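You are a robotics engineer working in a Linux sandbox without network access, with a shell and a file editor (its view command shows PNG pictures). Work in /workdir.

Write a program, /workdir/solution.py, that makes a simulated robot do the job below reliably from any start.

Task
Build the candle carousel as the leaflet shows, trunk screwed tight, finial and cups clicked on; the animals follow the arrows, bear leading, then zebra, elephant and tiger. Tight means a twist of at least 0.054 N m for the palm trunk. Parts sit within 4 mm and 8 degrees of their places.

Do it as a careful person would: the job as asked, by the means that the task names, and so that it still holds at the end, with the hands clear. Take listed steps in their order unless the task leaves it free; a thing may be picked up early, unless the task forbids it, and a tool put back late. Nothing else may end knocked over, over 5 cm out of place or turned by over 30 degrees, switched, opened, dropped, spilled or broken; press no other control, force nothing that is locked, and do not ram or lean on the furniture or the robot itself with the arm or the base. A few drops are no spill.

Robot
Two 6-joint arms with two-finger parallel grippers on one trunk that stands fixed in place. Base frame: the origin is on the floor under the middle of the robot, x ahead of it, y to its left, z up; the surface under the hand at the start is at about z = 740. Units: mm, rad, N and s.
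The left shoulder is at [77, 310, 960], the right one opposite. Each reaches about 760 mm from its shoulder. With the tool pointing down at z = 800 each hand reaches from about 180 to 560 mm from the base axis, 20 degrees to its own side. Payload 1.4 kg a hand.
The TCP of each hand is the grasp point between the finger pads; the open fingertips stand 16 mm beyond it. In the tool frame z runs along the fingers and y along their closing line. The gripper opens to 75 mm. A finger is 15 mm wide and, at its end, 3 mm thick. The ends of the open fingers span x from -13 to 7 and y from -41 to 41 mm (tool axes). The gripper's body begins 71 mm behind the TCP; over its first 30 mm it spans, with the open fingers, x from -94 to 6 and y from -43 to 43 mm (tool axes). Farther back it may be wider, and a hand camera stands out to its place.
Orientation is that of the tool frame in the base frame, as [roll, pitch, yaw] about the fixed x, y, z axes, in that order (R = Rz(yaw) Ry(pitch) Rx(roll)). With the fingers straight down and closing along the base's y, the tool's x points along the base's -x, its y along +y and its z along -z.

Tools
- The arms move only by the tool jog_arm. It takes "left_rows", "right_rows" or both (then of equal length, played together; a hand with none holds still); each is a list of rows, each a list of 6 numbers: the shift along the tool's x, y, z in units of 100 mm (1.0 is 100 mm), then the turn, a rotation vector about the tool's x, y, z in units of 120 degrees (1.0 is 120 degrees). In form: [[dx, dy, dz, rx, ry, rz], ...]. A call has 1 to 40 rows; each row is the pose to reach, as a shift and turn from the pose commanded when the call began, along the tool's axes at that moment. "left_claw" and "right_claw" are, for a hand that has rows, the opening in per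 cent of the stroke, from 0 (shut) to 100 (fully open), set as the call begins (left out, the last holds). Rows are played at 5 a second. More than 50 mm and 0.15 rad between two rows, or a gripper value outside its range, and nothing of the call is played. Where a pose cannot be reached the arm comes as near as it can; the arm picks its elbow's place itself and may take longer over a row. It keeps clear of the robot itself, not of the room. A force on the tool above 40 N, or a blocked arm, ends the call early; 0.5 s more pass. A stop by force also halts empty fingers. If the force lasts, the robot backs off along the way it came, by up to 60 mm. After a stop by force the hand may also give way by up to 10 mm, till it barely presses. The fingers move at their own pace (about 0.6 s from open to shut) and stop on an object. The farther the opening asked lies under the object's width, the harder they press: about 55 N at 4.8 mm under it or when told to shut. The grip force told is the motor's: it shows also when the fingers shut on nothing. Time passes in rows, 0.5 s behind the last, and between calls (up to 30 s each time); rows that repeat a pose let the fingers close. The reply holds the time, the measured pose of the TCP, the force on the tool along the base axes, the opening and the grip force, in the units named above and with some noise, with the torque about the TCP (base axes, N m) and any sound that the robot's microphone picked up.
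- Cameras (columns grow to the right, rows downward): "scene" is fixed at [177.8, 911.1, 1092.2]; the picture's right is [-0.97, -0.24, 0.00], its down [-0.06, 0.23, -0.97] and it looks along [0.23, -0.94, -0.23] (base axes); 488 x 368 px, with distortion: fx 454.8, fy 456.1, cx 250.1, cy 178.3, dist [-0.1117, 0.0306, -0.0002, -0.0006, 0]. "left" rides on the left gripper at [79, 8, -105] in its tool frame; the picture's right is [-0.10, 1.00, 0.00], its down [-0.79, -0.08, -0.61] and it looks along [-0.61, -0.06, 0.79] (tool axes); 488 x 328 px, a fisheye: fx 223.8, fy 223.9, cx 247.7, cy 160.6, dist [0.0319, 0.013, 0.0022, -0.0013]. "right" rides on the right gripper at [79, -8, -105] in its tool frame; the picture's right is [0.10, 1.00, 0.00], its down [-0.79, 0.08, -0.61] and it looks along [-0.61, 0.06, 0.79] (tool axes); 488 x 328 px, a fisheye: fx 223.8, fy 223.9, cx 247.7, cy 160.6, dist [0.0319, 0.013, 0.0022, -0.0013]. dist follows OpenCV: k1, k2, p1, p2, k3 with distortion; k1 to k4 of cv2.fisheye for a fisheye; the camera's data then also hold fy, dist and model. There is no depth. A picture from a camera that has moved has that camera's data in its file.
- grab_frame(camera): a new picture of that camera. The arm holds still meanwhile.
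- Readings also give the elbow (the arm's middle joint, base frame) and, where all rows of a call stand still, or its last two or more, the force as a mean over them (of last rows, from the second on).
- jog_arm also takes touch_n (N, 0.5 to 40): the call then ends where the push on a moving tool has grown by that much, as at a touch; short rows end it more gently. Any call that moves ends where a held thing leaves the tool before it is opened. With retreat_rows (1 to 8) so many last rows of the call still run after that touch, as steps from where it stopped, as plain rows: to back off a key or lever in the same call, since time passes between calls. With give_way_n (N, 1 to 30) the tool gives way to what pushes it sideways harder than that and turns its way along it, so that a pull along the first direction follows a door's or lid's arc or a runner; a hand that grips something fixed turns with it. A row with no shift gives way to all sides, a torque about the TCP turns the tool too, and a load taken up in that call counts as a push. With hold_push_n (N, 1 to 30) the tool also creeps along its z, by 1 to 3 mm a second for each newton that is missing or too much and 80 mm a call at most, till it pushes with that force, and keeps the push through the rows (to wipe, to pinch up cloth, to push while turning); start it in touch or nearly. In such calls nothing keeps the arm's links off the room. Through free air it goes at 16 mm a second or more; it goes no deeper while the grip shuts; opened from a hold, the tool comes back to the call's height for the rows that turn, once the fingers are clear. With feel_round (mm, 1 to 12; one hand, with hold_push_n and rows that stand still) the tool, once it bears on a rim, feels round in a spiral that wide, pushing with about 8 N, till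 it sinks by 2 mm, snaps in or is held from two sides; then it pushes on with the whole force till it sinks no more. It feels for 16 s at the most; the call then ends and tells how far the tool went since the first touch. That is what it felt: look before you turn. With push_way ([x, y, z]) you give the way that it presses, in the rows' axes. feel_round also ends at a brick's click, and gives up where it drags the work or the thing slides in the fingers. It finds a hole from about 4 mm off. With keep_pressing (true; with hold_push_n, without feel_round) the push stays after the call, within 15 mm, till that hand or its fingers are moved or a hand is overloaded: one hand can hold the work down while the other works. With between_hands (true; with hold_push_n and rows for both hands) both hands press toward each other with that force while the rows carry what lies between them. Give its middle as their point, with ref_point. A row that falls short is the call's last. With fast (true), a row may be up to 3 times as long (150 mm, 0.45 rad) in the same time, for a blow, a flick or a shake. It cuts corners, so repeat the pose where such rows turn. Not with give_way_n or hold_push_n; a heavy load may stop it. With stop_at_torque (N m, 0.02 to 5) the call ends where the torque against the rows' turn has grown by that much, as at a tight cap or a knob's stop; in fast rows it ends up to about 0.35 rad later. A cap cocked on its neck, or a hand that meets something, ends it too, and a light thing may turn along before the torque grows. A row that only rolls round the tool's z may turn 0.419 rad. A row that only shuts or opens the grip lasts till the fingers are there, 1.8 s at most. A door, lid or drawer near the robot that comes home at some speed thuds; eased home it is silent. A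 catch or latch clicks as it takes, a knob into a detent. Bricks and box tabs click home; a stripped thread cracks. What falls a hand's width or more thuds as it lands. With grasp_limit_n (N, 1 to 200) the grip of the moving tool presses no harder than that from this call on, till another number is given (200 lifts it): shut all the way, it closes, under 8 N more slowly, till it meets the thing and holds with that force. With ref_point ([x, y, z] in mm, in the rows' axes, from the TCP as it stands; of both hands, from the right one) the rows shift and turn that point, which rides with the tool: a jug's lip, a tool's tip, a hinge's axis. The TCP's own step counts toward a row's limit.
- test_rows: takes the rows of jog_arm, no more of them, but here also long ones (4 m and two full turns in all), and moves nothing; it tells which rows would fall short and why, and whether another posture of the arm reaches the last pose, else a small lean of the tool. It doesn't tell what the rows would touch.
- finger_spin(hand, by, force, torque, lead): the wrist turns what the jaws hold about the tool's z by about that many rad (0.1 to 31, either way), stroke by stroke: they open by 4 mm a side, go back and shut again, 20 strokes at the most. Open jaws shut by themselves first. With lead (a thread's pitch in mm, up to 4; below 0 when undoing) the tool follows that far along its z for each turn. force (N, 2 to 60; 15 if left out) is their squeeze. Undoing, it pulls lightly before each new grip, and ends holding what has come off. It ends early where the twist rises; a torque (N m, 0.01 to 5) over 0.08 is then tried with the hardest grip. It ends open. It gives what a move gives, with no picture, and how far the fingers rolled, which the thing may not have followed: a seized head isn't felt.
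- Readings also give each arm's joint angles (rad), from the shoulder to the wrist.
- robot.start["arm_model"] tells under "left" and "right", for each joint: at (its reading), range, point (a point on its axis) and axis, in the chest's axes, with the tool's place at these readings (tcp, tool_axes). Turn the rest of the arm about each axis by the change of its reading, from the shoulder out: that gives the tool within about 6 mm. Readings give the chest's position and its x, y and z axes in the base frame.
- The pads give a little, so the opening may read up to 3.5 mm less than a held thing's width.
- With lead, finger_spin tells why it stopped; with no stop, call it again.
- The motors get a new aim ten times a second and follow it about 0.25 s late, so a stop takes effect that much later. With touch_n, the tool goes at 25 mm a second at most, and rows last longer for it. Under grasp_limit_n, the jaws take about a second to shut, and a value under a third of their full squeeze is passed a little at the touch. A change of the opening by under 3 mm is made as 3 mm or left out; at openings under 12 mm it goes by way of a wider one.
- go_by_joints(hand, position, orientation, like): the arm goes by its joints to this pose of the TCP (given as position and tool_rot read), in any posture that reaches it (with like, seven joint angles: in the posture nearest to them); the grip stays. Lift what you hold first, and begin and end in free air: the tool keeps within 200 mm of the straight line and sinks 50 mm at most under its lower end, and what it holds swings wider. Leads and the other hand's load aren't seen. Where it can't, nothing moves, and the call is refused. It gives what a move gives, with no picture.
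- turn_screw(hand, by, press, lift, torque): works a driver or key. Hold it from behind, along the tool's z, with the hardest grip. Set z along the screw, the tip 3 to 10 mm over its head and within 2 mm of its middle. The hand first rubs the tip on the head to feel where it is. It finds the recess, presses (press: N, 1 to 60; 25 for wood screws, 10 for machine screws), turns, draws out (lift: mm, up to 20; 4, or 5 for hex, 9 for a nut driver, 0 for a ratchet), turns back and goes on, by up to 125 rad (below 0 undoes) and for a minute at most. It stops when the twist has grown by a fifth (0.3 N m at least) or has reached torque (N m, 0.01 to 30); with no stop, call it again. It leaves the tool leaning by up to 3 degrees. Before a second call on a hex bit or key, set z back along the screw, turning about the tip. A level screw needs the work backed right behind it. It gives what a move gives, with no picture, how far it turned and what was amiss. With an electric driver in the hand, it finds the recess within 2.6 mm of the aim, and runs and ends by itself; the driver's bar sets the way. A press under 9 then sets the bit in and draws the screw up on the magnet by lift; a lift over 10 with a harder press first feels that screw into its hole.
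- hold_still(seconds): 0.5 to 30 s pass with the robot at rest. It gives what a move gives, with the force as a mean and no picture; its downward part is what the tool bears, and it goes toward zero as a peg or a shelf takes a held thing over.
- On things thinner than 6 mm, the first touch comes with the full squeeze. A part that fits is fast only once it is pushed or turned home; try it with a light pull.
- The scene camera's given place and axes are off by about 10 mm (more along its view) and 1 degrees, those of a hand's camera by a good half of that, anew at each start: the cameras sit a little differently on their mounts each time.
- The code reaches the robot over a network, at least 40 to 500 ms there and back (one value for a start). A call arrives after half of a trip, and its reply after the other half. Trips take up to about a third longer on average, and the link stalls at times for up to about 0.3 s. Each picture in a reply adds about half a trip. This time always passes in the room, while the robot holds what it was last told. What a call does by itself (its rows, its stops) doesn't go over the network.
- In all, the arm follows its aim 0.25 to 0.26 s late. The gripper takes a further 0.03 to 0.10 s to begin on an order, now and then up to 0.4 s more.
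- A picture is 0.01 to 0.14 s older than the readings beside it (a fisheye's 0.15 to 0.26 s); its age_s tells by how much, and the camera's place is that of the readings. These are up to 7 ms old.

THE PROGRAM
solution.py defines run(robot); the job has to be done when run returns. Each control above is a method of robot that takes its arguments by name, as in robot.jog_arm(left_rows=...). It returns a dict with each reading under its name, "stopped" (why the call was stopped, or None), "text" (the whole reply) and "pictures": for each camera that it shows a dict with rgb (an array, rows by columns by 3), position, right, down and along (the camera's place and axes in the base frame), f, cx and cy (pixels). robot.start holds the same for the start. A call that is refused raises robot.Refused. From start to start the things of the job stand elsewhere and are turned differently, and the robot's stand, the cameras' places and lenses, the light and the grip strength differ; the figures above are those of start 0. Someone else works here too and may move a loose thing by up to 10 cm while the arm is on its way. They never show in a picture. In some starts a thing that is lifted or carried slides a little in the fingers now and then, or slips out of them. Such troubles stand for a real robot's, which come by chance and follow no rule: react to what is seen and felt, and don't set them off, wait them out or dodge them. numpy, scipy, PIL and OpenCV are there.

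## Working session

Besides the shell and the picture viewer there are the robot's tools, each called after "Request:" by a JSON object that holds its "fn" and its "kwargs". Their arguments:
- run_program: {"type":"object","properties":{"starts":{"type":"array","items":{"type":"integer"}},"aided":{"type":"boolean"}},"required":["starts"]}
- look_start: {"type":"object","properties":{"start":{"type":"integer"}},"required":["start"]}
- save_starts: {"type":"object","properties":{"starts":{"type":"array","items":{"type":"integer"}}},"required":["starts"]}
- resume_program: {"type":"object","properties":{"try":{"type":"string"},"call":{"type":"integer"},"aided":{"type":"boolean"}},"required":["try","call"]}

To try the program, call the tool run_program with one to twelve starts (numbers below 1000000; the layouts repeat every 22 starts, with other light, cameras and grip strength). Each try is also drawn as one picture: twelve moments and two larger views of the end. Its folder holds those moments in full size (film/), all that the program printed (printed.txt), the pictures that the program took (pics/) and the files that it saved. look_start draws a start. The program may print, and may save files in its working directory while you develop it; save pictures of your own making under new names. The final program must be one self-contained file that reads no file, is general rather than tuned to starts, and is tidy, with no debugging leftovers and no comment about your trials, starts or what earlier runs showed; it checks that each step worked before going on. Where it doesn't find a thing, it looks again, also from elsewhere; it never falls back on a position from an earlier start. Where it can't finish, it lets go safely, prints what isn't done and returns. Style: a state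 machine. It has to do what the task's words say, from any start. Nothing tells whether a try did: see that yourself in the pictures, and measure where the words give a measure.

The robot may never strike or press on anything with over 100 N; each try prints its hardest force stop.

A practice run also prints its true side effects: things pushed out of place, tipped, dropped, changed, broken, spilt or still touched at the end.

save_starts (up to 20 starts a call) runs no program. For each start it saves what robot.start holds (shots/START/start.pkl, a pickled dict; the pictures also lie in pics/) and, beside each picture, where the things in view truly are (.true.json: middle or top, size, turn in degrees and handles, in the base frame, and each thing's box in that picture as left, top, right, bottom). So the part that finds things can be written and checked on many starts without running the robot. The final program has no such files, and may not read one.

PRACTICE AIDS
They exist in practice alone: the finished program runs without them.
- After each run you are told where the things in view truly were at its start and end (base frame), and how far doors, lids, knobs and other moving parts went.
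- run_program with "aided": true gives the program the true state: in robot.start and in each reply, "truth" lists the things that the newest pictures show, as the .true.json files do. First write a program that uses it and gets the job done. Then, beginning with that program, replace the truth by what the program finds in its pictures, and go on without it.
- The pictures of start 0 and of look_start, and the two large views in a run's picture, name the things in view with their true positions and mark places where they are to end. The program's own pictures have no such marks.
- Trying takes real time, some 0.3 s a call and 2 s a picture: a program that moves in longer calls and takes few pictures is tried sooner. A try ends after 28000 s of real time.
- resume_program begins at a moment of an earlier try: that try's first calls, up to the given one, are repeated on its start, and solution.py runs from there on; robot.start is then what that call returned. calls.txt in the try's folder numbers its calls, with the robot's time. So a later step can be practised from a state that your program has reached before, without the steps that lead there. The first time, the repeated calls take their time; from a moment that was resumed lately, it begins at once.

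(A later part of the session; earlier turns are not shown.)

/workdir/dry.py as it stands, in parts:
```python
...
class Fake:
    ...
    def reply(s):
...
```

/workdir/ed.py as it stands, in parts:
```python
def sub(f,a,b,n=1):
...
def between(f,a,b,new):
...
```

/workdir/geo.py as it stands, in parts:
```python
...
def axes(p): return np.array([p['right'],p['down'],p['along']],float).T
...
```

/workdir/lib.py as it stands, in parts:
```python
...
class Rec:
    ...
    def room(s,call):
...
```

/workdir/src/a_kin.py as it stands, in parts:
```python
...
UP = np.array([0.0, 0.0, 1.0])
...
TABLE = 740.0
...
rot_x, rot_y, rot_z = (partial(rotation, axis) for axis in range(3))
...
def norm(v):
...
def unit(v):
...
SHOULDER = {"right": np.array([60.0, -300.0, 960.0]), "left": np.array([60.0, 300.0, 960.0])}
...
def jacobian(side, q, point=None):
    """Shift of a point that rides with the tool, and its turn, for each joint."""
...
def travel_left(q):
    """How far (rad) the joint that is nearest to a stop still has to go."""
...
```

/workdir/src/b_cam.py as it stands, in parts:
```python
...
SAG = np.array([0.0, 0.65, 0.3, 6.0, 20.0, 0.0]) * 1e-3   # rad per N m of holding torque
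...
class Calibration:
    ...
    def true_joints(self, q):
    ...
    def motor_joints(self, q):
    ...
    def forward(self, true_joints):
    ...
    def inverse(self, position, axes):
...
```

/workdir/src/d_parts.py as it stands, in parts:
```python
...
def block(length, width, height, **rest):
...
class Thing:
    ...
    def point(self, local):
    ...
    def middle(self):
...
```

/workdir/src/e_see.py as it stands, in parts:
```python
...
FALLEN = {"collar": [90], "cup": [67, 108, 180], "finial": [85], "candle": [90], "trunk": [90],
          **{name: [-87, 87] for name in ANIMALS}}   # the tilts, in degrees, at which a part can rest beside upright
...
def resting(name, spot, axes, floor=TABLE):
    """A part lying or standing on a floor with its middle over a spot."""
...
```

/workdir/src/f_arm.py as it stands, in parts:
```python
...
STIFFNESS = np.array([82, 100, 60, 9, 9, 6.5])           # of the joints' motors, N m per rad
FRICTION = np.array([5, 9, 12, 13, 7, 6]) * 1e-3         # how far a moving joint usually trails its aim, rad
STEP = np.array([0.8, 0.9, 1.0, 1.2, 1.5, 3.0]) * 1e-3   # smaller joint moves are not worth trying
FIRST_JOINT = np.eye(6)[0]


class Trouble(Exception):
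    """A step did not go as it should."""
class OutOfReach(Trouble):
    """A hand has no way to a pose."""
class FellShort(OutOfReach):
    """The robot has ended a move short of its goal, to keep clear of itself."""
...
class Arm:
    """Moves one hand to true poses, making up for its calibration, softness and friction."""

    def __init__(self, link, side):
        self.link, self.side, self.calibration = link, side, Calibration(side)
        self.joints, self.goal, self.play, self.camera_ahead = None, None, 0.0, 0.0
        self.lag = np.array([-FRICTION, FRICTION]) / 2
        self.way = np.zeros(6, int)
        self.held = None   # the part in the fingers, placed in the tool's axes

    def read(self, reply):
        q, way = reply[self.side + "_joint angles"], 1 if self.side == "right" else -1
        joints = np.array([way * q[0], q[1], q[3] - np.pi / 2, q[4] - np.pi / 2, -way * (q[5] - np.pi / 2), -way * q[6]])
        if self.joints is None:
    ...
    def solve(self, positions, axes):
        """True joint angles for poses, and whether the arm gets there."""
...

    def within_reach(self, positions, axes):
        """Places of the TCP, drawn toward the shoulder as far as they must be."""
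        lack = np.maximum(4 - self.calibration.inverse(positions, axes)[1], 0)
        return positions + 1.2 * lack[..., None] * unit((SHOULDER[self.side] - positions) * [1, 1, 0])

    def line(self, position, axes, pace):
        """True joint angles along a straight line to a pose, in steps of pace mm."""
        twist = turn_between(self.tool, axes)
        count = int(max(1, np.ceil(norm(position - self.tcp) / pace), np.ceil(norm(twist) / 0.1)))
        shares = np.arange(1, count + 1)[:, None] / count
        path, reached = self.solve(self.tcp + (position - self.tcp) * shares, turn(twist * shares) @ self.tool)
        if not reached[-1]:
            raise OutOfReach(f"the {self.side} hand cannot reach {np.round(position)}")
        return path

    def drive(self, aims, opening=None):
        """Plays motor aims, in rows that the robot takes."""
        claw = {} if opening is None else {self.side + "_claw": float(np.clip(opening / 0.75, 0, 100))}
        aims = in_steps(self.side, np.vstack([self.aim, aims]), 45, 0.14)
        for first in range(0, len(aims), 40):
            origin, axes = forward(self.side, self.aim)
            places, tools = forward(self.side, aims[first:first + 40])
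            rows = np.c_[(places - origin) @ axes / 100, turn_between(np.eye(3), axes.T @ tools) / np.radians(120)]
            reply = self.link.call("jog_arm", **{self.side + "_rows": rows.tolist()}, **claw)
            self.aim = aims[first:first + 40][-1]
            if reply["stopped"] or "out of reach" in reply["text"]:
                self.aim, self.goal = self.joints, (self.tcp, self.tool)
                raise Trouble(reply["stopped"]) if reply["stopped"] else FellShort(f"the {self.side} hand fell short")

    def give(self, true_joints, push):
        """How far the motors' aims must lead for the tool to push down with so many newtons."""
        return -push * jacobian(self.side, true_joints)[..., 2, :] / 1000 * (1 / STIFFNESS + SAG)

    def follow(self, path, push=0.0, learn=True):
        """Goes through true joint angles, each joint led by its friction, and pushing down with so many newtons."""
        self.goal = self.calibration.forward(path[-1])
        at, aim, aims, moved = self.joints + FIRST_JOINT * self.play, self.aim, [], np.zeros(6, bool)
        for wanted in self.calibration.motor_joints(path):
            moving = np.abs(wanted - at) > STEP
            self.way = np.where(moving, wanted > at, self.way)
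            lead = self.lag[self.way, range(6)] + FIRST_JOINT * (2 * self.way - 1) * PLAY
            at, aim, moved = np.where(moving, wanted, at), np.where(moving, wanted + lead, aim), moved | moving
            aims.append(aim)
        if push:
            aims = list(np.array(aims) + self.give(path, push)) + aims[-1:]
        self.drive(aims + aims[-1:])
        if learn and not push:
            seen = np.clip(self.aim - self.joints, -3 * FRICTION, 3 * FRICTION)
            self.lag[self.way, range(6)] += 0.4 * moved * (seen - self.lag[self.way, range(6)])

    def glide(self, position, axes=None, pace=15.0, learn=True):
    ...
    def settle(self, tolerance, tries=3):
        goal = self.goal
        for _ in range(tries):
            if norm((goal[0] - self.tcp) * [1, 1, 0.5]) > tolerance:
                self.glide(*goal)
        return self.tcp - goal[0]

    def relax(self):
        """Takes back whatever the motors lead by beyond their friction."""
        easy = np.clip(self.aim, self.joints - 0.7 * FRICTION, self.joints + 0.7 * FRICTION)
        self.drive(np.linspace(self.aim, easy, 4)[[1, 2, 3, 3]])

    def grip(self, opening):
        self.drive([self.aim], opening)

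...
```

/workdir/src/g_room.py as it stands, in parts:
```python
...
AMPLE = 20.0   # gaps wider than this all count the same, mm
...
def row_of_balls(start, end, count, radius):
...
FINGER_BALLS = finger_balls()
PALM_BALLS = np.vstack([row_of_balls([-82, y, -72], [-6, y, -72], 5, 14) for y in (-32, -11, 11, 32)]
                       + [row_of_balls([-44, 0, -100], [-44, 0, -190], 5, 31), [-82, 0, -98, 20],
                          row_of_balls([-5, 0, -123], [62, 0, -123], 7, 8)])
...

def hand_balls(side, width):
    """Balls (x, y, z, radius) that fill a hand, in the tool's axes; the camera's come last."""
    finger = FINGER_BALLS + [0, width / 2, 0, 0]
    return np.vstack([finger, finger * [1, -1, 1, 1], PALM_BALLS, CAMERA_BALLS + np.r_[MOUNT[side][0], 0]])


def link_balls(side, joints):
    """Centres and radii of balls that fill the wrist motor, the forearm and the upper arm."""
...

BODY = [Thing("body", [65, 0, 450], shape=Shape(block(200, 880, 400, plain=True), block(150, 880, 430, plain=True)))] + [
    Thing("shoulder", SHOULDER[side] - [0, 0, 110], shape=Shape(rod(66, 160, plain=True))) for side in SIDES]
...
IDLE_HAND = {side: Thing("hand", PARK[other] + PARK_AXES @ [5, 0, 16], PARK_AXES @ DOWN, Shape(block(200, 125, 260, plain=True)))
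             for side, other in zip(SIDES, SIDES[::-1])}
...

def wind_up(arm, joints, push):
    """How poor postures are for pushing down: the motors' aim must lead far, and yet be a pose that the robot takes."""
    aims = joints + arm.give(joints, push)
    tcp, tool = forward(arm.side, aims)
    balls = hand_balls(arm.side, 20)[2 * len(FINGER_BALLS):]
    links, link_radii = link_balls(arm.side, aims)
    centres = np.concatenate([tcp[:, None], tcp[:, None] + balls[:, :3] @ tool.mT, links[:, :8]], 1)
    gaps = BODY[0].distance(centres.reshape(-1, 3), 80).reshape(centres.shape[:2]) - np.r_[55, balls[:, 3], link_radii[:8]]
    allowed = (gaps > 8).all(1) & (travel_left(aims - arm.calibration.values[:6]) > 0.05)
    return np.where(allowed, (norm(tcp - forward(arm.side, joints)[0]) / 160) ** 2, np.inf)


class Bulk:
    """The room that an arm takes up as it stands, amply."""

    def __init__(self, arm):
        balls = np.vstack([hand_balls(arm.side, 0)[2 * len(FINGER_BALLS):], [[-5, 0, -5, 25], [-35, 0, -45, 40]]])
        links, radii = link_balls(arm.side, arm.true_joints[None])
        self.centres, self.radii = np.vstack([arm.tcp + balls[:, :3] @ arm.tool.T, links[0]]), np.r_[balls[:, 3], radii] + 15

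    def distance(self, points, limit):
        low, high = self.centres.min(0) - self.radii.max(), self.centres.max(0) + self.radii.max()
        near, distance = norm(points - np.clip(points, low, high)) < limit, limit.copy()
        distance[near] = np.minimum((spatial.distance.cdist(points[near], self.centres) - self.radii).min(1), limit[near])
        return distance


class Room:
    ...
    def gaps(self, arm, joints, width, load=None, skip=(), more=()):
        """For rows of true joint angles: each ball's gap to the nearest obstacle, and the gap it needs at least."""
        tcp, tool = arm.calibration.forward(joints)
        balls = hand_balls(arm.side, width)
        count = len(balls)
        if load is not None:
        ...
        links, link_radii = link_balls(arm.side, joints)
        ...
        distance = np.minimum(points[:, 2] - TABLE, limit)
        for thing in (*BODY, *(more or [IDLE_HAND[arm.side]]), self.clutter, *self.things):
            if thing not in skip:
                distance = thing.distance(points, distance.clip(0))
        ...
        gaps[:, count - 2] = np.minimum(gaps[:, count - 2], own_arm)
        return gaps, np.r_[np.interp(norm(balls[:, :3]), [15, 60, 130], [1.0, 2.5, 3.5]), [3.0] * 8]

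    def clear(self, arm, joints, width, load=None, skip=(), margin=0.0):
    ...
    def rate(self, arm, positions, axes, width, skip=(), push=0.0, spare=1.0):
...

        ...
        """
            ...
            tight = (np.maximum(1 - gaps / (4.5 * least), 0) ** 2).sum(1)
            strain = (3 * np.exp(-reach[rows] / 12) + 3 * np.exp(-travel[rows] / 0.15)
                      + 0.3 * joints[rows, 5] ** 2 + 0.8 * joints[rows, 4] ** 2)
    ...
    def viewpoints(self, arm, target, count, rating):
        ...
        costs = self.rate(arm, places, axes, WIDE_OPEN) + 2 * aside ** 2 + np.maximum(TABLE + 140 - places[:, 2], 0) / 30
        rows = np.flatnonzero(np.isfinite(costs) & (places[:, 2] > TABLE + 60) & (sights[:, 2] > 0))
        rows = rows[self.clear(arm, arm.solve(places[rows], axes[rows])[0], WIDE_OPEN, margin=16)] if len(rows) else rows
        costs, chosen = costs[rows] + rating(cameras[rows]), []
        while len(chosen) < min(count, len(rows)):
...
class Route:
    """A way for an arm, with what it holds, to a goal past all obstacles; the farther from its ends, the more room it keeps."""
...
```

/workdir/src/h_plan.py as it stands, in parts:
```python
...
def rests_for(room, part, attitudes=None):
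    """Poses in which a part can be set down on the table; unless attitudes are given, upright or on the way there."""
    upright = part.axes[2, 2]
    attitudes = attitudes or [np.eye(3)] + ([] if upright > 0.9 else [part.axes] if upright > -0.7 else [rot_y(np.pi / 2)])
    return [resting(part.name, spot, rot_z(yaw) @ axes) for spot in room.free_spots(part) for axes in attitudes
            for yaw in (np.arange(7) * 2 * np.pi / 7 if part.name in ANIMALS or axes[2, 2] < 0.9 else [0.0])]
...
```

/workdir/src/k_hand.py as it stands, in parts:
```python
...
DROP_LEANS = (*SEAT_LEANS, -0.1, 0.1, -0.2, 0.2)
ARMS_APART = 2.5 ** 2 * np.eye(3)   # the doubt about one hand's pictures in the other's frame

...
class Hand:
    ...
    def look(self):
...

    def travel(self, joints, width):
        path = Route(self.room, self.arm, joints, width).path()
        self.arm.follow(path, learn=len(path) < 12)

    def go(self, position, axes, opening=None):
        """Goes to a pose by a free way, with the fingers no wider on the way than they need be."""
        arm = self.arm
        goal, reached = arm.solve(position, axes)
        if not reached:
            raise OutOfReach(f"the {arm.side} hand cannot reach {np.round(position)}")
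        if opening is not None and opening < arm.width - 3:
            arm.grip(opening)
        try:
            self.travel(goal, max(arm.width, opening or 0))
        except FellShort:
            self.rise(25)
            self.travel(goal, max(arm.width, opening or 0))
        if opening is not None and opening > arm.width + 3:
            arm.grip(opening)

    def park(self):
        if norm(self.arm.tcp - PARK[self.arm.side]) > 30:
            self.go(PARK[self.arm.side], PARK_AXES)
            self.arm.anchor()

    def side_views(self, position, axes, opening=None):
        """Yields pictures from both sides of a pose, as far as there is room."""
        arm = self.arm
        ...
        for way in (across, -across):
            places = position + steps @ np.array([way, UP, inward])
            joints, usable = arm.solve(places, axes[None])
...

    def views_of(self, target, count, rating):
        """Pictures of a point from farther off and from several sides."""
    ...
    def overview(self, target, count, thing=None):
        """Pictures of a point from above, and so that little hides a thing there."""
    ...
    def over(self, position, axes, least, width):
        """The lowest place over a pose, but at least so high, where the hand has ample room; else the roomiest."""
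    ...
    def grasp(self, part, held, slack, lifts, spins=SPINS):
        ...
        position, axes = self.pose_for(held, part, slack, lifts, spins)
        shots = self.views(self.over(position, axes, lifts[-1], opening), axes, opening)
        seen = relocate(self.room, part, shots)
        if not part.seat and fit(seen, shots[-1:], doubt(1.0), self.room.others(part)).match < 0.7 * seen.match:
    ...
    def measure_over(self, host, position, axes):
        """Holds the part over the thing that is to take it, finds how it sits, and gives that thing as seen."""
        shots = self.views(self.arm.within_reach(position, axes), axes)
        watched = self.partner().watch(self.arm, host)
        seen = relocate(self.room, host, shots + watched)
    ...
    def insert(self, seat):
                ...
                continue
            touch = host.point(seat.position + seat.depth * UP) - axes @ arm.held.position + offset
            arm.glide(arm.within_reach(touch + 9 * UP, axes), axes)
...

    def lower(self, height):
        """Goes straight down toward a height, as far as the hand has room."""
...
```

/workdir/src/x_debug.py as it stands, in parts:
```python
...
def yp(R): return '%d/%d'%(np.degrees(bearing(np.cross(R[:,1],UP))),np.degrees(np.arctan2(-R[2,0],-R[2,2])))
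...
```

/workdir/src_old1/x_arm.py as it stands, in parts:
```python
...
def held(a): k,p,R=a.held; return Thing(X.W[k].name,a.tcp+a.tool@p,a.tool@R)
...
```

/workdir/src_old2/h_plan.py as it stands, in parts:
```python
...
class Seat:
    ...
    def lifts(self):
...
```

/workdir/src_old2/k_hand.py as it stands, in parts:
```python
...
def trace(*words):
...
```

```bash
cd /workdir; cat src/e_fit.py; sed -n 1,150p src/d_parts.py
```

```text
# -------------------------------------------- fitting shapes to the pictures

TONES = np.array([[0.35, 0.45, 0.2], [1.3, -1.3, 0], [0.0, 1.0, -1.0]], np.float32)   # lightness and two hues
SAMPLE = 0.5                                                                          # pixels
SWELL = 0.4                                                                           # pixels
SPREAD = np.random.default_rng(0).normal(size=(1200, 6))


def sample(image, pixels):
    pixels = pixels.astype(np.float32)
    flat = cv2.remap(image, pixels[..., 0].reshape(len(pixels), -1), pixels[..., 1].reshape(len(pixels), -1),
                     cv2.INTER_LINEAR, borderMode=cv2.BORDER_REPLICATE)
    return flat.reshape(pixels.shape[:-1] + image.shape[2:])


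def in_view(shot, points):
    """Which points lie inside the picture and are not behind the hand."""
    pixels = np.round(shot.pixels(points)).astype(int)
    inside = ((pixels > 2) & (pixels < shot.lens.size - 3)).all(-1)
    pixels = np.clip(pixels, 0, shot.lens.size - 1)
    in_hand = (points - shot.tcp) @ shot.tool
    before_fingers = (norm(in_hand) < 70) & ((np.abs(in_hand[..., 1]) < shot.width / 2 + 1.5) | (in_hand[..., 0] > FINGER_FRONT))
    return inside & (~shot.covered[pixels[..., 1], pixels[..., 0]] | before_fingers)


def unhidden(place, points, things):
    """Which points none of the things hides from a camera's place."""
    seen, ways = np.ones(len(points), bool), unit(place - points)
    for thing in things:
        offsets = thing.middle() - points
        aside = offsets - ways * np.clip((offsets * ways).sum(1), 0, SIGHT_STEPS[-1])[:, None]
        rows = np.flatnonzero(seen & (norm(aside) < norm(np.ptp(thing.shape.box, axis=0)) / 2))
        if len(rows):
            seen[rows] = ~thing.hides(points[rows], ways[rows])
    return seen


def visible_edges(shot, thing, others):
    """The middles and runs of the bits of a thing's edges that a picture shows, and for its outline the way outward."""
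    edges = thing.shape.edges
    to_camera = (shot.place - thing.position) @ thing.axes - edges[:, 0]
    facing = np.einsum("nki,ni->nk", edges[:, 2:], to_camera) > 0
    rim = facing[:, 0] != facing[:, 1]
    edges, rim = (rows[rim | (facing[:, 0] & thing.shape.sharp)] for rows in (edges, rim))
    points = thing.point(edges[:, 0])
    keep = in_view(shot, points)
    stride = keep.sum() // 260 + 1
    edges, points, rim = edges[keep][::stride] @ thing.axes.T, points[keep][::stride], rim[keep][::stride]
    outward = unit(edges[:, 2] + edges[:, 3])
    keep = unhidden(shot.place, points + 0.3 * outward, [thing] + others)
    return points[keep], stride * edges[keep, 1], (outward * rim[:, None])[keep]


class Trace:
    """How sharply a picture changes on short lines across the edges that a thing would show there."""

    def __init__(self, shot, points, runs, outward, pivot, reach):
        sight = points.mean(0) - shot.place
        self.wobble = linalg.block_diag(shot.doubt + (0.2 + 0.002 * norm(sight)) ** 2 * np.eye(3) + 0.012 ** 2 * np.outer(sight, sight),
                                        SWELL ** 2)
        self.scale = shot.lens.focal[0] / norm(sight)  # DBG
        pixels = shot.pixels(points)
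        run = shot.pixels(points + runs / 2) - shot.pixels(points - runs / 2)
        along = unit(run)
        self.across = along[:, ::-1] * [1, -1]
        self.weights = np.minimum(norm(run), 3.0) / 3
        shifts = np.stack([((shot.pixels(points + 0.1 * e) - pixels) * self.across).sum(1) for e in np.eye(3)], 1) * 10
        self.slopes = np.c_[shifts, np.cross(points - pivot, shifts), np.sign((shifts * outward).sum(1))]
        self.offsets = np.arange(-reach, reach + SAMPLE / 2, SAMPLE)
        lines = pixels[:, None] + self.across[:, None] * self.offsets[:, None]
        colour = sum(sample(shot.rgb, lines + k * along[:, None]).astype(np.float32) for k in (-1, 0, 1)) / 3
        change = norm(ndimage.gaussian_filter1d(np.log(colour + 25) @ TONES.T, 1.3, axis=1, order=1)) / SAMPLE
        self.strength = change / (change + 0.07)
        self.strength[sample(shot.covered.view(np.uint8), lines) > shot.covered.view(np.uint8)[
            tuple(np.round(pixels[:, ::-1]).astype(int).T)][:, None]] = 0.2
        middle = self.strength[:, 1:-1]
        rise, fall = middle - self.strength[:, :-2], middle - self.strength[:, 2:]
        clarity = ((rise > 0) & (fall >= 0)) * np.clip(middle - 0.15, 0, 0.45) / 0.45
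        peaks = np.arange(len(middle))[:, None], np.argsort(-clarity, axis=1)[:, :int(reach / 3) + 2]
        self.clarity, rise, fall = clarity[peaks], rise[peaks], fall[peaks]
        self.places = self.offsets[peaks[1] + 1] + SAMPLE / 2 * np.clip((rise - fall) / np.maximum(rise + fall, 1e-6), -1, 1)

    def scores(self, steps, blur):
        """How well the edges would lie after each of some small moves."""
        table = ndimage.gaussian_filter1d(self.strength, blur / SAMPLE, axis=1)
        table -= ndimage.gaussian_filter1d(self.strength, (2 * blur + 1.5) / SAMPLE, axis=1)
        rows = np.arange(len(table))[::2]
        index = (steps @ self.slopes[rows, :6].T / SAMPLE).astype(np.float32) + np.float32(len(self.offsets) / 2)
        return table.take(index.clip(0, len(self.offsets) - 1).astype(np.int32) + rows * len(self.offsets)) @ self.weights[rows]

    def nearest(self, step, width):
        """For each line the offset of the edge nearest to where a move puts it, and how clear that edge is."""
        merit = self.clarity * np.exp(-0.5 * ((self.places - (self.slopes @ step)[:, None]) / width) ** 2)
        best = np.arange(len(merit)), merit.argmax(1)
        return self.places[best], merit[best]

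    def equations(self, step, width):
        """Normal equations for the move, from the edges nearest to where a move puts them."""
        offsets, merit = self.nearest(step, width)
        weighted = self.slopes.T * merit * self.weights / 0.6 ** 2
        return weighted @ self.slopes, weighted @ offsets


def refine(traces, step, stiffness, total):
    """Pulls a move onto the edges; gives merit, move and stiffness.

    Each picture may sit a little off, and may show the outline a little swollen or shrunk.
    """
    free, moves = [0, 1, 2, 6], np.zeros((len(traces), 7))
    moves[:, :6] = step
    for width in (1.5, 1.0, 0.8):
        normals, targets = map(np.array, zip(*(t.equations(move, width) for t, move in zip(traces, moves))))
        give = np.linalg.inv(normals[:, free][..., free] + np.linalg.inv([t.wobble for t in traces]))
        ease = normals[:, :6, free] @ give
        normal = (normals[:, :6, :6] - ease @ normals[:, free, :6]).sum(0) + stiffness
        step = np.linalg.solve(normal, (targets[:, :6] - np.matvec(ease, targets[:, free])).sum(0) - stiffness @ total)
        moves[:] = np.r_[step, 0]
        moves[:, free] += np.matvec(give, targets[:, free] - normals[:, free, :6] @ step)
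    refine.fat = np.mean([m[6] / t.scale for m, t in zip(moves, traces)])  # DBG
    return sum(t.nearest(move, 0.8)[1] @ t.weights for t, move in zip(traces, moves)), step, normal


def doubt(shift, turn_z=0.0, rise=None, tilt=0.0):
    """A covariance of a pose: shifts in mm, turns in rad."""
    return np.diag([shift, shift, shift if rise is None else rise, tilt, tilt, turn_z]) ** 2 + 1e-10 * np.eye(6)


def fit(thing, shots, prior, others=(), pivot=None):
    """The pose near a thing's own that suits the pictures best.

    The result carries its covariance and its match: the share of its edges that the pictures bear out.
    """
    pivot = thing.middle() if pivot is None else pivot
    root, stiffness = np.linalg.cholesky(prior), np.linalg.inv(prior)
    total, posed = np.zeros(6), thing.moved()
    posed.match, posed.evidence, posed.covariance = 0.0, 0.0, prior
    for search in (1.0, 0.25, 0.0):
        centre = pivot + total[:3]
        traces = []
        for shot in shots:
            points, runs, outward = visible_edges(shot, posed, list(others))
            if len(points) >= 8:
                scale = shot.lens.focal[0] / norm(points - shot.place).min()
                swing = np.sqrt(prior.diagonal()[:3].max() + prior.diagonal()[3:].max() * norm(points - centre).max() ** 2)
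                traces.append(Trace(shot, points, runs, outward, centre, np.ceil(4 + min(2.5 * search * swing * scale, 26))))
        if not traces:
            return posed
        starts = [np.zeros(6)]
        if search:
            steps = search * SPREAD[:int(search * len(SPREAD))] @ root.T
            lines = np.vstack([t.slopes[:, :6] for t in traces])
            apart = lines.T @ lines / len(lines)
            scores = sum(t.scores(steps, np.clip(search * np.sqrt(np.trace(apart @ prior)) / 5, 0.4, 1.5)) for t in traces)
            for _ in range(5 if search == 1 else 2):
                starts.append(steps[np.argmax(scores)])
                scores[((steps - starts[-1]) @ apart * (steps - starts[-1])).sum(1) < 1.5] = -np.inf
        merit, step, normal = max((refine(traces, start, stiffness, total) for start in starts),
                                  key=lambda r: r[0] * (1 - 0.01 * (total + r[1]) @ stiffness @ (total + r[1])))
        total += step
        posed = thing.moved(pivot + total[:3] + turn(total[3:]) @ (thing.position - pivot), turn(total[3:]) @ thing.axes)
        posed.evidence = sum(t.weights.sum() for t in traces)
        posed.match, posed.covariance = merit / posed.evidence, np.linalg.inv(normal)
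        posed.fat = refine.fat  # DBG
    return posed


def best_fit(guesses, shots, others=(), pivot=None):
    """Fits poses, each with its doubt; a later one has to suit clearly better to be taken."""
    best = None
    for pose, prior in guesses:
        seen = fit(pose, shots, prior, others, pivot)
        if best is None or seen.match > best.match + 0.05:
            best = seen
    return best

# ------------------------------------------------------------------ shapes

SIGHT_STEPS = np.cumsum(np.r_[1.0, np.geomspace(0.9, 11, 24)])   # where a line of sight is tried for what hides a point


class Solid:
    """An anticlockwise outline in x and z, spun round z or drawn out to both sides along y."""

    CELL, BORDER = 0.25, 24.0

    def __init__(self, outline, half_width=None, at=(0, 0, 0), plain=False):
        self.outline, self.half_width, self.at = np.array(outline, float), half_width, np.array(at, float)
        whole = self.outline
        if half_width is None and whole[:, 0].min() == 0:
            whole = np.where(whole[:, :1] == 0, whole - [3, 0], whole)
        self.low, self.high = whole.min(0) - self.BORDER, whole.max(0) + self.BORDER
        inside = np.zeros(np.ceil((self.high - self.low) / self.CELL).astype(int)[::-1] + 1, np.uint8)
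        cv2.fillPoly(inside, [np.round((whole - self.low) / self.CELL * 16).astype(np.int32)], 1, shift=4)
        outer, inner = (cv2.distanceTransform(m, cv2.DIST_L2, cv2.DIST_MASK_PRECISE) for m in (1 - inside, inside))
        self.field = (outer - inner + inside) * self.CELL
        self.edges = np.zeros((0, 4, 3)) if plain else self.spun_edges() if half_width is None else self.drawn_edges()
        self.edges[:, 0] += self.at
        reach = np.abs(self.outline[:, 0]).max()
        across = reach if half_width is None else half_width
        self.box = self.at + [[-reach, -across, self.outline[:, 1].min()], [reach, across, self.outline[:, 1].max()]]

    def skin(self, spacing):
        """Points spread over its surface."""
        points = []
        for start, run, _, _ in self.sides():
            for point in np.linspace(start, start + run, int(np.ceil(norm(run) / spacing)), endpoint=False):
                if self.half_width is None:
                    count = 4 * int(np.ceil(point[0] * np.pi / 2 / spacing)) or 1
                    points += list(rot_z(np.arange(count) * 2 * np.pi / count) @ point)
                else:
                    points += [point + [0, y, 0] for y in (-self.half_width, self.half_width)]
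        return self.at + points

    def sides(self):
        """For each side of the outline: its start and run, its normal and that of the side before."""
        start = np.insert(self.outline, 1, 0, axis=1)
        run = np.roll(start, -1, 0) - start
        normal = unit(np.cross(run, [0, 1, 0])) * -1
        return zip(start, run, normal, np.roll(normal, 1, 0))

    def spun_edges(self):
        """Bits of edge as rows of: middle, run, and the normals of the two faces that meet there."""
        count = int(np.clip(self.outline[:, 0].max() * 5, 24, 160))
        step = 2 * np.pi / count
        bits = []
        for start, run, normal, before in self.sides():
            if start[0] > 0:
                bits.append([start, [0, start[0] * step, 0], normal, before])
            if run[2] != 0 and start[0] + run[0] / 2 > 0:
                bits += [[p, r, rot_z(step / 2) @ normal, rot_z(-step / 2) @ normal] for p, r in cut(start, run)]
        return np.vstack([np.array(bits) @ rot_z(step * k).T for k in range(count)])

    def drawn_edges(self):
        out = np.array([0.0, 1.0, 0.0])
        bits = []
        for start, run, normal, before in self.sides():
            bits += [[p, r, normal, before] for p, r in cut(start - self.half_width * out, 2 * self.half_width * out)]
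            for way in (out, -out):
                bits += [[p, r, normal, way] for p, r in cut(start + self.half_width * way, run)]
        return np.array(bits)

    def distance(self, points):
        p = points - self.at
        flat = np.stack([np.hypot(p[:, 0], p[:, 1]) if self.half_width is None else p[:, 0], p[:, 2]], 1)
        near = np.clip(flat, self.low, self.high)
        column, row = ((near - self.low) / self.CELL + 0.5).astype(int).T
        distance = self.field[row, column] + norm(flat - near)
        if self.half_width is None:
            return distance
        beside = np.abs(p[:, 1]) - self.half_width
        return np.where(np.minimum(distance, beside) > 0, np.hypot(distance, beside), np.maximum(distance, beside))


def cut(start, run):
    """A straight line in bits, each as its middle and its run."""
    count = int(np.clip(np.ceil(norm(run) / 1.3), 1, 50))
    return [(start + run * (k + 0.5) / count, run / count) for k in range(count)]


def drawing(corners, z):
    """The edges of a closed figure on a level face."""
    start = np.insert(np.array(corners, float), 2, z, axis=1)
    return np.array([[p, r, UP, UP] for a, b in zip(start, np.roll(start, -1, 0)) for p, r in cut(a, b - a)])


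def rod(radius, top, bottom=0.0, **rest):
    return Solid([(0, bottom), (radius, bottom), (radius, top), (0, top)], **rest)


def tube(radius, bore, top):
    return Solid([(bore, 0), (radius, 0), (radius, top), (bore, top)])


def pin(radius, top, bottom, bevel, **rest):
    return Solid([(0, bottom), (radius, bottom), (radius, top - bevel), (radius - bevel, top), (0, top)], **rest)


def block(length, width, height, **rest):
    return Solid([(-length / 2, 0), (length / 2, 0), (length / 2, height), (-length / 2, height)], width / 2, **rest)


def vanes(count, half_rim, tilt):
    """The rims of thin vanes round the z axis, from half of one rim as radius, half width and height."""
    radius, across, height = np.vstack([half_rim, np.multiply(half_rim, [1, -1, 1])[::-1]]).T
    rim = np.stack([radius, across * np.cos(tilt), height + across * np.sin(tilt)], 1)
    return rim @ rot_z(np.arange(count) * 2 * np.pi / count).mT


class Shape:
    """Solids, drawn figures and thin sheets that make up a part; its origin is the middle of its underside.

    Its bulk is room that it takes up without filling it.
    """

    def __init__(self, *solids, figures=(), sheets=np.zeros((0, 3, 3)), bulk=()):
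        self.solids, self.opaque, self.sheets = solids + bulk, solids, sheets
        rims = [[[p, r, UP, -UP] for a, b in zip(rim, rim[1:]) for p, r in cut(a, b - a)] for rim in sheets]
        self.edges = np.vstack([s.edges for s in solids] + list(figures) + rims)
        bend = (self.edges[:, 2] * self.edges[:, 3]).sum(1)
        self.sharp = (bend < 0.8) | (np.arange(len(bend)) >= sum(len(s.edges) for s in solids))
        self.box = np.array([np.min([s.box[0] for s in self.solids], 0), np.max([s.box[1] for s in self.solids], 0)])
        self.height = self.box[1, 2]
        self.skins = [s.skin(6 + norm(np.ptp(self.box, axis=0)) / 25) for s in self.solids]
        self.skin = np.vstack(self.skins)

    def distance(self, points):
        return np.min([s.distance(points) for s in self.solids], 0)

    def hides(self, points, ways):
        """Which points it hides from a camera that lies these ways from them."""
        sight = points[:, None] + ways[:, None] * SIGHT_STEPS[:, None]
        near = ((sight > self.box[0]) & (sight < self.box[1])).all(-1)
        near[near] = np.min([s.distance(sight[near]) for s in self.opaque], 0) < -0.2
        return near.any(1) | screened(self.sheets, points, ways)


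def screened(sheets, points, ways):
    """Which of some rays meet a thin sheet."""
    middles = np.repeat(sheets.mean(1), sheets.shape[1], 0)
    a, b = (corners.reshape(-1, 3) - middles for corners in (sheets, np.roll(sheets, 1, 1)))
    to_plane = np.linalg.inv(np.stack([a, b, np.cross(a, b)], -1) + 1e-6 * np.eye(3))
    starts, runs = (points - middles[:, None]) @ to_plane.mT, ways @ to_plane.mT
    lengths = -starts[..., 2] / (runs[..., 2] + 1e-12)
    u, v, _ = np.moveaxis(starts + lengths[..., None] * runs, -1, 0)
```

```bash
cd /workdir; sed -n '/^class Calibration/,/^class Shot/p' src/b_cam.py; grep -n "SAG\|PLAY" src/b_cam.py | head; sed -n '/^class Thing/,$p' src/d_parts.py; cat mk.sh ed.py; cat body6.py | head -60
```

```text
class Calibration:
    """How one arm's joints, camera and shoulder truly sit, against what is read.

    Its values: six joint offsets, the camera's shift and twist on its mount, the TCP's
    error in the middle of the arm's range, and the tilt of the whole arm about that point.
    """

    SPREAD = np.r_[0.012, 0.008, 0.008, 0.045, 0.04, 0.025, 3.5, 3.5, 9.0, [0.008] * 3, [3.0] * 3, 0.005, 0.007]
    USUAL = np.r_[np.zeros(16), -0.006]

    def __init__(self, side):
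        self.side, self.values, self.table_hue = side, self.USUAL.copy(), None
        self.middle = SHOULDER[side] + [260, 0, 0]
        self.lever = jacobian(side, inverse(side, self.middle, DOWN)[0])[:3]

    def stand(self):
        return self.values[12:15] - self.lever @ self.values[:6]

    def tilt(self):
        return turn(np.r_[self.values[15:], 0.0])

    def true_joints(self, q):
        return q + self.values[:6] - SAG * holding_torques(self.side, q)

    def motor_joints(self, q):
        return q - self.values[:6] + SAG * holding_torques(self.side, q)

    def forward(self, true_joints):
        position, axes = forward(self.side, true_joints)
        return self.middle + (position + self.stand() - self.middle) @ self.tilt().T, self.tilt() @ axes

    def inverse(self, position, axes):
        return inverse(self.side, (position - self.middle) @ self.tilt() + self.middle - self.stand(), self.tilt().T @ axes)

    def mount(self):
        place, axes = MOUNT[self.side]
        return place + axes @ self.values[6:9], turn(self.values[9:12]) @ axes


class Shot:
6:SAG = np.array([0.0, 0.65, 0.3, 6.0, 20.0, 0.0]) * 1e-3   # rad per N m of holding torque
7:PLAY = 2.0e-3                                            # backlash of the first joint, rad
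56:        return q + self.values[:6] - SAG * holding_torques(self.side, q)
59:        return q - self.values[:6] + SAG * holding_torques(self.side, q)
class Thing:
    """A shape at a place."""

    def __init__(self, name, position, axes=np.eye(3), shape=None):
        self.name, self.position, self.axes = name, np.array(position, float), axes
        self.shape = shape or SHAPES[name]
        self.seat, self.fast, self.sought = None, False, False

    def point(self, local):
        return self.position + np.asarray(local, float) @ self.axes.T

    def middle(self):
        return self.point(self.shape.box.mean(0))

    def yaw(self):
        return bearing(self.axes[:, 0])

    def moved(self, position=None, axes=None):
        return Thing(self.name, self.position if position is None else position,
                     self.axes if axes is None else axes, self.shape)

    def take(self, other):
        """Adopts another's pose."""
        self.position, self.axes = other.position, other.axes

    def bounds(self):
        skin = self.axes @ self.shape.skin.T
        return self.position + skin.min(1) - 1, self.position + skin.max(1) + 1

    def hides(self, points, ways):
        return self.shape.hides((points - self.position) @ self.axes, ways @ self.axes)

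    def distance(self, points, limit):
        """How far each of some points lies outside it, up to the limit."""
        limit, near = np.broadcast_to(limit, len(points)), np.arange(len(points))
        low, high = self.bounds()
        for k in (2, 1, 0):
            near = near[np.abs(points[near, k] - (low[k] + high[k]) / 2) < (high[k] - low[k]) / 2 + limit[near]]
        distance = limit.astype(float)
        if len(near):
            distance[near] = np.minimum(self.shape.distance((points[near] - self.position) @ self.axes), limit[near])
        return distance
#!/bin/bash
cd /workdir
if [ "$1" = final ]; then cat src/[a-w]_*.py | grep -v '^ *trace(' | grep -v '# DBG$' > solution.py; else cat src/[a-w]_*.py src/x_debug.py $2 > solution.py; fi
python3 -m py_compile solution.py && echo built $(wc -l < solution.py)
def sub(f,a,b,n=1):
    f='/workdir/src/'+f if not f.startswith('/') else f
    s=open(f).read(); assert a in s,(f,a); open(f,'w').write(s.replace(a,b) if n==0 else s.replace(a,b,n))
def between(f,a,b,new):
    f='/workdir/src/'+f; s=open(f).read(); i=s.index(a); j=s.index(b,i+1) if b else len(s); open(f,'w').write(s[:i]+new+s[j:])
from body2 import *
def hull(side):
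    pts=[]
    for t in np.linspace(0,1,6):
        z,a,b,w=np.array([12,-8,3,38])*(1-t)+np.array([-61,-72,3,60])*t
        pts+=[(x,s*w,z,2) for x in (a,b) for s in (-1,1)]
    pts+=[(x,y,-55,2) for x in (-87,-55) for y in (-59,-30,0,30,59)]+[(-104,y,-80,2) for y in (-34,0,34)]
    return np.vstack([pts,hand_balls(side,0)[2*len(FINGER_BALLS):]])
def allb(side,q):
    H=hull(side); tcp,tool=forward(side,q); L,lr=link_balls(side,q)
    return np.concatenate([tcp[:,None]+H[:,:3]@tool.mT,L],1),np.r_[H[:,3],lr]
P={s:allb(s,parked[i][None]) for i,s in enumerate(SIDES)}
for s,o in zip(SIDES,SIDES[::-1]):
    m=side==s; c,r=allb(s,Q[m]); d=(norm(c[:,:,None]-P[o][0][0])-r[:,None]-P[o][1]).reshape(m.sum(),-1); g=d.min(1)
    print(s,'free',np.sort(g[Y[m]==0])[:12].round(),'coll',np.sort(g[Y[m]==2]).round())
    print([(divmod(int(k),len(r))) for k in d.argmin(1)[Y[m]==2][np.argsort(g[Y[m]==2])]],len(r))
```

```bash
cd /workdir; cp -r src src_old4; cat > p1.py <<'EOF'
from ed import *
# ---- arm
sub('f_arm.py','''FIRST_JOINT = np.eye(6)[0]
''','''FIRST_JOINT = np.eye(6)[0]
EASY_REACH = 14.0   # with less reach to spare an arm does not stand still enough for pictures, mm
''')
sub('f_arm.py','''    """Moves one hand to true poses, making up for its calibration, softness and friction."""

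''','''    """Moves one hand to true poses, making up for its calibration, softness and friction."""

    caution = 0.0  # DBG

''')
sub('f_arm.py','''        self.held = None   # the part in the fingers, placed in the tool's axes
''','''        self.held = None     # the part in the fingers, placed in the tool's axes
        self.caution = 0.0   # how much farther than usual it keeps from the rest of the robot, mm
''')
between('f_arm.py','    def within_reach(','    def line(','''    def spare_reach(self, positions, axes):
        return self.calibration.inverse(positions, axes)[1]

    def within_reach(self, positions, axes, spare=4.0):
        """Places of the TCP, drawn toward the shoulder as far as they must be to leave some reach to spare."""
        lack = np.maximum(spare - self.spare_reach(positions, axes), 0)
        return positions + 1.2 * lack[..., None] * unit((SHOULDER[self.side] - positions) * [1, 1, 0])

''')
sub('f_arm.py','''                self.aim, self.goal = self.joints, (self.tcp, self.tool)
                raise Trouble(reply["stopped"]) if reply["stopped"] else FellShort(f"the {self.side} hand fell short")
''','''                self.aim, self.goal = self.joints, (self.tcp, self.tool)
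                if reply["stopped"]:
                    raise Trouble(reply["stopped"])
                self.caution = min(self.caution + 8, 24)
                raise FellShort(f"the {self.side} hand fell short")
''')
sub('f_arm.py','''    def follow(self, path, push=0.0, learn=True):''','''    def skid(self, position, axes, point):
        """How hard a point of the hand pushes sideways, for each newton downward, where it is held up on a way straight down."""
        shifts = jacobian(self.side, self.solve(position, axes)[0], point)[:3]
        force = np.linalg.solve(shifts * (1 / STIFFNESS + SAG) @ shifts.T, -UP)
        return force * [1, 1, 0] / -force[2]

    def easy_aim(self):
        """The motors' aim without what it leads by beyond their friction."""
        return np.clip(self.aim, self.joints - 0.7 * FRICTION, self.joints + 0.7 * FRICTION)

    def follow(self, path, push=0.0, learn=True):''')
sub('f_arm.py','''        at, aim, aims, moved = self.joints + FIRST_JOINT * self.play, self.aim, [], np.zeros(6, bool)
''','''        at, aim = self.joints + FIRST_JOINT * self.play, self.easy_aim() if push else self.aim
        aims, moved = [], np.zeros(6, bool)
''')
sub('f_arm.py','''        if learn and not push:
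''','''        if learn and not push and self.spare_reach(*self.goal) > 25:
''')
sub('f_arm.py','''        goal = self.goal
        for _ in range(tries):''','''        goal = self.goal
        tolerance *= 1 + 4 * np.exp(-self.spare_reach(*goal) / 4)
        for _ in range(tries):''')
between('f_arm.py','    def relax(self):','    def grip(','''    def relax(self):
        self.drive(np.linspace(self.aim, self.easy_aim(), 4)[[1, 2, 3, 3]])

''')
# ---- room
sub('g_room.py','''

def hand_balls(side, width):''','''HULL_BALLS = np.vstack([row_of_balls([tip, 38 * way, 12], [root, 60 * way, -58], 6, 5)
                        for tip, root in ((-8, -72), (3, 3)) for way in (-1, 1)]
                       + [row_of_balls([-87, -59, -55], [-87, 59, -55], 6, 5), row_of_balls([-104, -34, -80], [-104, 34, -80], 4, 5),
                          row_of_balls([81, -10, -123], [81, 10, -123], 2, 18)])


def hand_balls(side, width):''')
sub('g_room.py','block(200, 880, 400, plain=True)','block(200, 880, 410, plain=True)')
between('g_room.py','def wind_up(','class Bulk:','''def hull_gap(arm, motor_joints, obstacles):
    """How far a hand stays from the rest of the robot, as the robot itself reckons: wide open, and where the motors read."""
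    tcp, tool = forward(arm.side, motor_joints)
    points = (tcp[:, None] + HULL_BALLS[:, :3] @ tool.mT).reshape(-1, 3)
    distance = np.tile(HULL_BALLS[:, 3] + AMPLE + arm.caution, len(tcp))
    for thing in obstacles:
        distance = thing.distance(points, distance.clip(0))
    return (distance.reshape(len(tcp), len(HULL_BALLS)) - HULL_BALLS[:, 3]).min(1) - arm.caution


def wind_up(arm, joints, push):
    """How poor postures are for pushing down: the motors' aim must lead far, and yet be a pose that the robot takes."""
    joints = arm.calibration.motor_joints(joints)
    aims = joints + arm.give(joints, push)
    links, radii = link_balls(arm.side, aims)
    link_gaps = BODY[0].distance(links.reshape(-1, 3), 80).reshape(links.shape[:2]) - radii
    allowed = (link_gaps[:, :8] > 8).all(1) & (hull_gap(arm, aims, BODY) > 8) & (travel_left(aims) > 0.05)
    return np.where(allowed, (norm(forward(arm.side, aims)[0] - forward(arm.side, joints)[0]) / 160) ** 2, np.inf)


''')
between('g_room.py','        balls = np.vstack([hand_balls(arm.side, 0)[2 * len(FINGER_BALLS):], [[-5','    def distance(self, points, limit):','''        balls = np.vstack([PALM_BALLS, HULL_BALLS])
        links, radii = link_balls(arm.side, arm.true_joints[None])
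        self.centres, self.radii = np.vstack([arm.tcp + balls[:, :3] @ arm.tool.T, links[0]]), np.r_[balls[:, 3], radii] + 20

''')
sub('g_room.py','''        """For rows of true joint angles: each ball's gap to the nearest obstacle, and the gap it needs at least."""''','''        """For rows of true joint angles: the gap of each ball, and last of the hand's hull, and the gap it needs at least."""''')
sub('g_room.py','''        for thing in (*BODY, *(more or [IDLE_HAND[arm.side]]), self.clutter, *self.things):
''','''        robot = (*BODY, *(more or [IDLE_HAND[arm.side]]))
        for thing in (*robot, self.clutter, *self.things):
''')
sub('g_room.py','''        return gaps, np.r_[np.interp(norm(balls[:, :3]), [15, 60, 130], [1.0, 2.5, 3.5]), [3.0] * 8]
''','''        gaps = np.c_[gaps, hull_gap(arm, arm.calibration.motor_joints(joints), robot)]
        return gaps, np.r_[np.interp(norm(balls[:, :3]), [15, 60, 130], [1.0, 2.5, 3.5]), [3.0] * 8, 4.0]
''')
sub('g_room.py','''            strain = (3 * np.exp(-reach[rows] / 12) + 3 * np.exp(-travel[rows] / 0.15)''','''            strain = (3 * np.exp(-reach[rows] / 12) + 6 * np.exp(-reach[rows] / 4) + 3 * np.exp(-travel[rows] / 0.15)''')
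sub('g_room.py','''        rows = np.flatnonzero(np.isfinite(costs) & (places[:, 2] > TABLE + 60) & (sights[:, 2] > 0))
''','''        rows = np.flatnonzero(np.isfinite(costs) & (places[:, 2] > TABLE + 60) & (sights[:, 2] > 0)
                              & (arm.spare_reach(places, axes) > EASY_REACH))
''')
# ---- plan
between('h_plan.py','    upright = part.axes[2, 2]\n    attitudes','    return [resting(part.name, spot','''    tilts = [tilt for tilt in FALLEN.get(part.name, []) if tilt < 180 and part.axes[2, 2] < 0.9]
    attitudes = attitudes or list(rot_x(np.radians([0] + tilts)))
''')
# ---- hand
between('k_hand.py','    def travel(','    def park(','''    def travel(self, joints, width):
        """Goes by a free way; where the robot does not go on, comes back by it."""
        arm = self.arm
        start, path = arm.true_joints, Route(self.room, arm, joints, width).path()
        try:
            arm.follow(path, learn=len(path) < 12)
        except FellShort:
            done = norm((path - arm.true_joints) * Route.LEVERS).argmin()
            arm.follow(np.vstack([path[:done][::-1], start]), learn=False)
            raise

    def go(self, position, axes, opening=None):
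        """Goes to a pose, with the fingers no wider on the way than they need be."""
        arm = self.arm
        goal, reached = arm.solve(position, axes)
        if not reached:
            raise OutOfReach(f"the {arm.side} hand cannot reach {np.round(position)}")
        if opening is not None and opening < arm.width - 3:
            arm.grip(opening)
        try:
            self.travel(goal, max(arm.width, opening or 0))
        except FellShort:
            self.travel(goal, max(arm.width, opening or 0))
        if opening is not None and opening > arm.width + 3:
            arm.grip(opening)

''')
between('k_hand.py','            places = position + steps @','    def views_of(','''            places = arm.within_reach(position + steps @ np.array([way, UP, inward]), axes[None], EASY_REACH)
            joints, usable = arm.solve(places, axes[None])
            usable &= self.room.clear(arm, joints, opening or arm.width, arm.held, margin=8)
            with suppress(OutOfReach):
                if usable.any():
                    self.go(places[usable.argmax()], axes, opening)
                    yield self.look()

    def views(self, position, axes, opening=None):
        """Pictures from both sides of a pose, and then from the pose itself or, if that is far out, from just before it."""
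        arm, shots = self.arm, list(self.side_views(position, axes, opening))
        places = arm.within_reach(position, axes, np.array([EASY_REACH, 10, 7, 4]))
        free = self.room.clear(arm, arm.solve(places, axes[None])[0], opening or arm.width, arm.held, margin=4)
        self.go(places[free.argmax() if free.any() else -1], axes, opening)
        return shots + [self.look()]

''')
sub('k_hand.py','''        shots = self.views(self.over(position, axes, lifts[-1], opening), axes, opening)
''','''        shots = self.overview(part.middle(), 2, part) if part.sought and not part.seat else []
        shots += self.views(self.over(position, axes, lifts[-1], opening), axes, opening)
''')
sub('k_hand.py','''        shots = self.views(self.arm.within_reach(position, axes), axes)
''','''        shots = self.views(position, axes)
''')
between('k_hand.py','''            touch = host.point(seat.position + seat.depth * UP)''','''    def lower(''','''            rim = host.point(seat.position + seat.depth * UP) + offset
            touch = rim - axes @ arm.held.position
            skid = arm.skid(touch, axes, rim)
            if self.peck(touch - 0.9 * skid / max(norm(skid) / 1.2, 1), axes, need):
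                return self.lower(touch[2] - seat.depth)
        raise Trouble(f"the {seat.name} does not go in")

    def peck(self, touch, axes, need):
        """Goes down past the place where the held part first touches; tells whether it went in, and backs off if not."""
        arm, inside = self.arm, touch[2] - need / 2 - 0.5
        arm.glide(arm.within_reach(touch + 9 * UP, axes), axes)
        arm.glide(touch + 3 * UP, pace=6)
        arm.settle(0.6)
        before = arm.tcp - touch  # DBG
        arm.glide(touch - (need + 1) * UP, pace=4, learn=False)
        trace("peck", arm.held.name, yp(axes), arm.skid(touch, axes, touch), before, "to", arm.tcp - touch, arm.force, "IN" if arm.tcp[2] < inside else "MISS")
        if arm.tcp[2] > inside:
            arm.follow(arm.line(arm.tcp - 3 * UP, axes, 0.6), SEEKING_PUSH)
            trace("press", arm.held.name, "to", arm.tcp - touch, arm.force, "IN2" if arm.tcp[2] < inside else "MISS2")
        if arm.tcp[2] > inside:
            arm.glide(arm.within_reach(touch + 14 * UP, axes), pace=6, learn=False)
            return False
        return True

''')
sub('k_hand.py','''ARMS_APART =''','''SEEKING_PUSH = 5.0                  # N; for a part that has caught on the edge of its seat
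ARMS_APART =''')
EOF
python3 p1.py && ./mk.sh dbg; cat lib.py | head -50
```

```text
built 2730
import pickle,sys,numpy as np,cv2
exec(''.join(open('/workdir/src/'+f).read() for f in sorted(f for f in __import__('os').listdir('/workdir/src') if f.endswith('.py'))))
RACK_CANDLES = np.array([[x, 25.0, RACK_FLOOR] for x in (-102.5, -52.5, -2.5, 47.5)])
from viz import *
import json,glob
np.set_printoptions(precision=2,suppress=True,linewidth=190)
def load(run):
    d=pickle.load(open(f'/workdir/runs/{run}/shots.pkl','rb')); c=pickle.load(open(f'/workdir/runs/{run}/cal.pkl','rb'))
    cals={}
    for s in SIDES:
        cals[s]=Calibration(s); v=c[s].get('values',np.zeros(15)); cals[s].values[:len(v)]=v
    lens={}
    for s in SIDES:
        j=json.load(open((sorted(glob.glob(f'/workdir/runs/{run}/pics/*_{s}.json'))+[f'/workdir/start0/pics/000_{s}.json'])[0]))
        j['rgb']=d[0]['rgb']; lens[s]=Lens(j)
    o=[]
    for x in d:
        sh=Shot(x['rgb'],lens[x['side']],cals[x['side']],x['joints'],x['width']); sh.slack=x['slack']; sh.locate(); sh.tag=x['tag']; sh.truth=x['truth']; o.append(sh)
    return o,cals

SC=np.r_[[1e3]*6,1,1,1,[1e3]*3,1,1,1,1e3,1e3]
def load_old(run):
    L=pickle.load(open('/workdir/runs/'+run+'/log.pkl','rb')); cal={s:Calibration(s) for s in SIDES}; shots=[]; play={s:0 for s in SIDES}; lastq={}
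    for r in L:
        if 'cmd' in r:
            s=r['cmd'][0]; q0=(1 if s=='right' else -1)*r[s+'_joint angles'][0]; w=r[s+'_width']
            play[s]=np.clip(play[s]-(q0-lastq.get(s,q0)),-PLAY,PLAY); lastq[s]=q0
        elif r['tag'] in('cal','claw'):
            s=list(r['pictures'])[0]; p=r['pictures'][s]; q=joints_of_picture(s,p); q[0]+=play[s]
            shots.append(Shot(p['rgb'],Lens(p),cal[s],q,w)); shots[-1].truth=r.get('truth'); shots[-1].tag=r['tag']
    return shots,cal

def overlay(s,things,half=None,px=380,others=(),dots=True):
    t=things[0]; half=half or norm(np.ptp(t.shape.box,axis=0))*0.55; p=t.middle(); sc=px/2/half
    d=unit(p-s.place); ex=unit(np.cross(d,UP)); ey=np.cross(ex,d)
    im=plane_view(s.rgb,s.pixels,p,ex,ey,(-half,half),(-half,half),sc,0)
    for t in things if dots else []:
        P,_,_=visible_edges(s,t,[o for o in list(things)+list(others) if o is not t]); v=P-s.place; Q=s.place+v*(norm(p-s.place)/(v@d))[:,None]-p
        for u,w in zip((Q@ex+half)*sc,(half-Q@ey)*sc): cv2.circle(im,(int(u*8),int(w*8)),6,(255,255,0),-1,cv2.LINE_AA,3)
    return im
def truth_things(T):
    o=[]
    for t in T:
        n=t['name'].split()[-1]; R=rot_z(np.radians(t['yaw'])); th=Thing(n,[0,0,0],R)
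        c=th.shape.box.mean(0)
        if n in('bear','zebra','elephant','tiger'): x=th.shape.solids[1].outline[:,0]; c[0]=(x.min()+x.max())/2
        th.position=np.array(t['centre'])-R@c
        if not t['tilt']: th.position[2]=t['foot_top_z'][0]
        th.tilt=t['tilt']; o.append(th)
    C=sorted([t for t in o if t.name=='candle'],key=lambda t:t.position[0])
```

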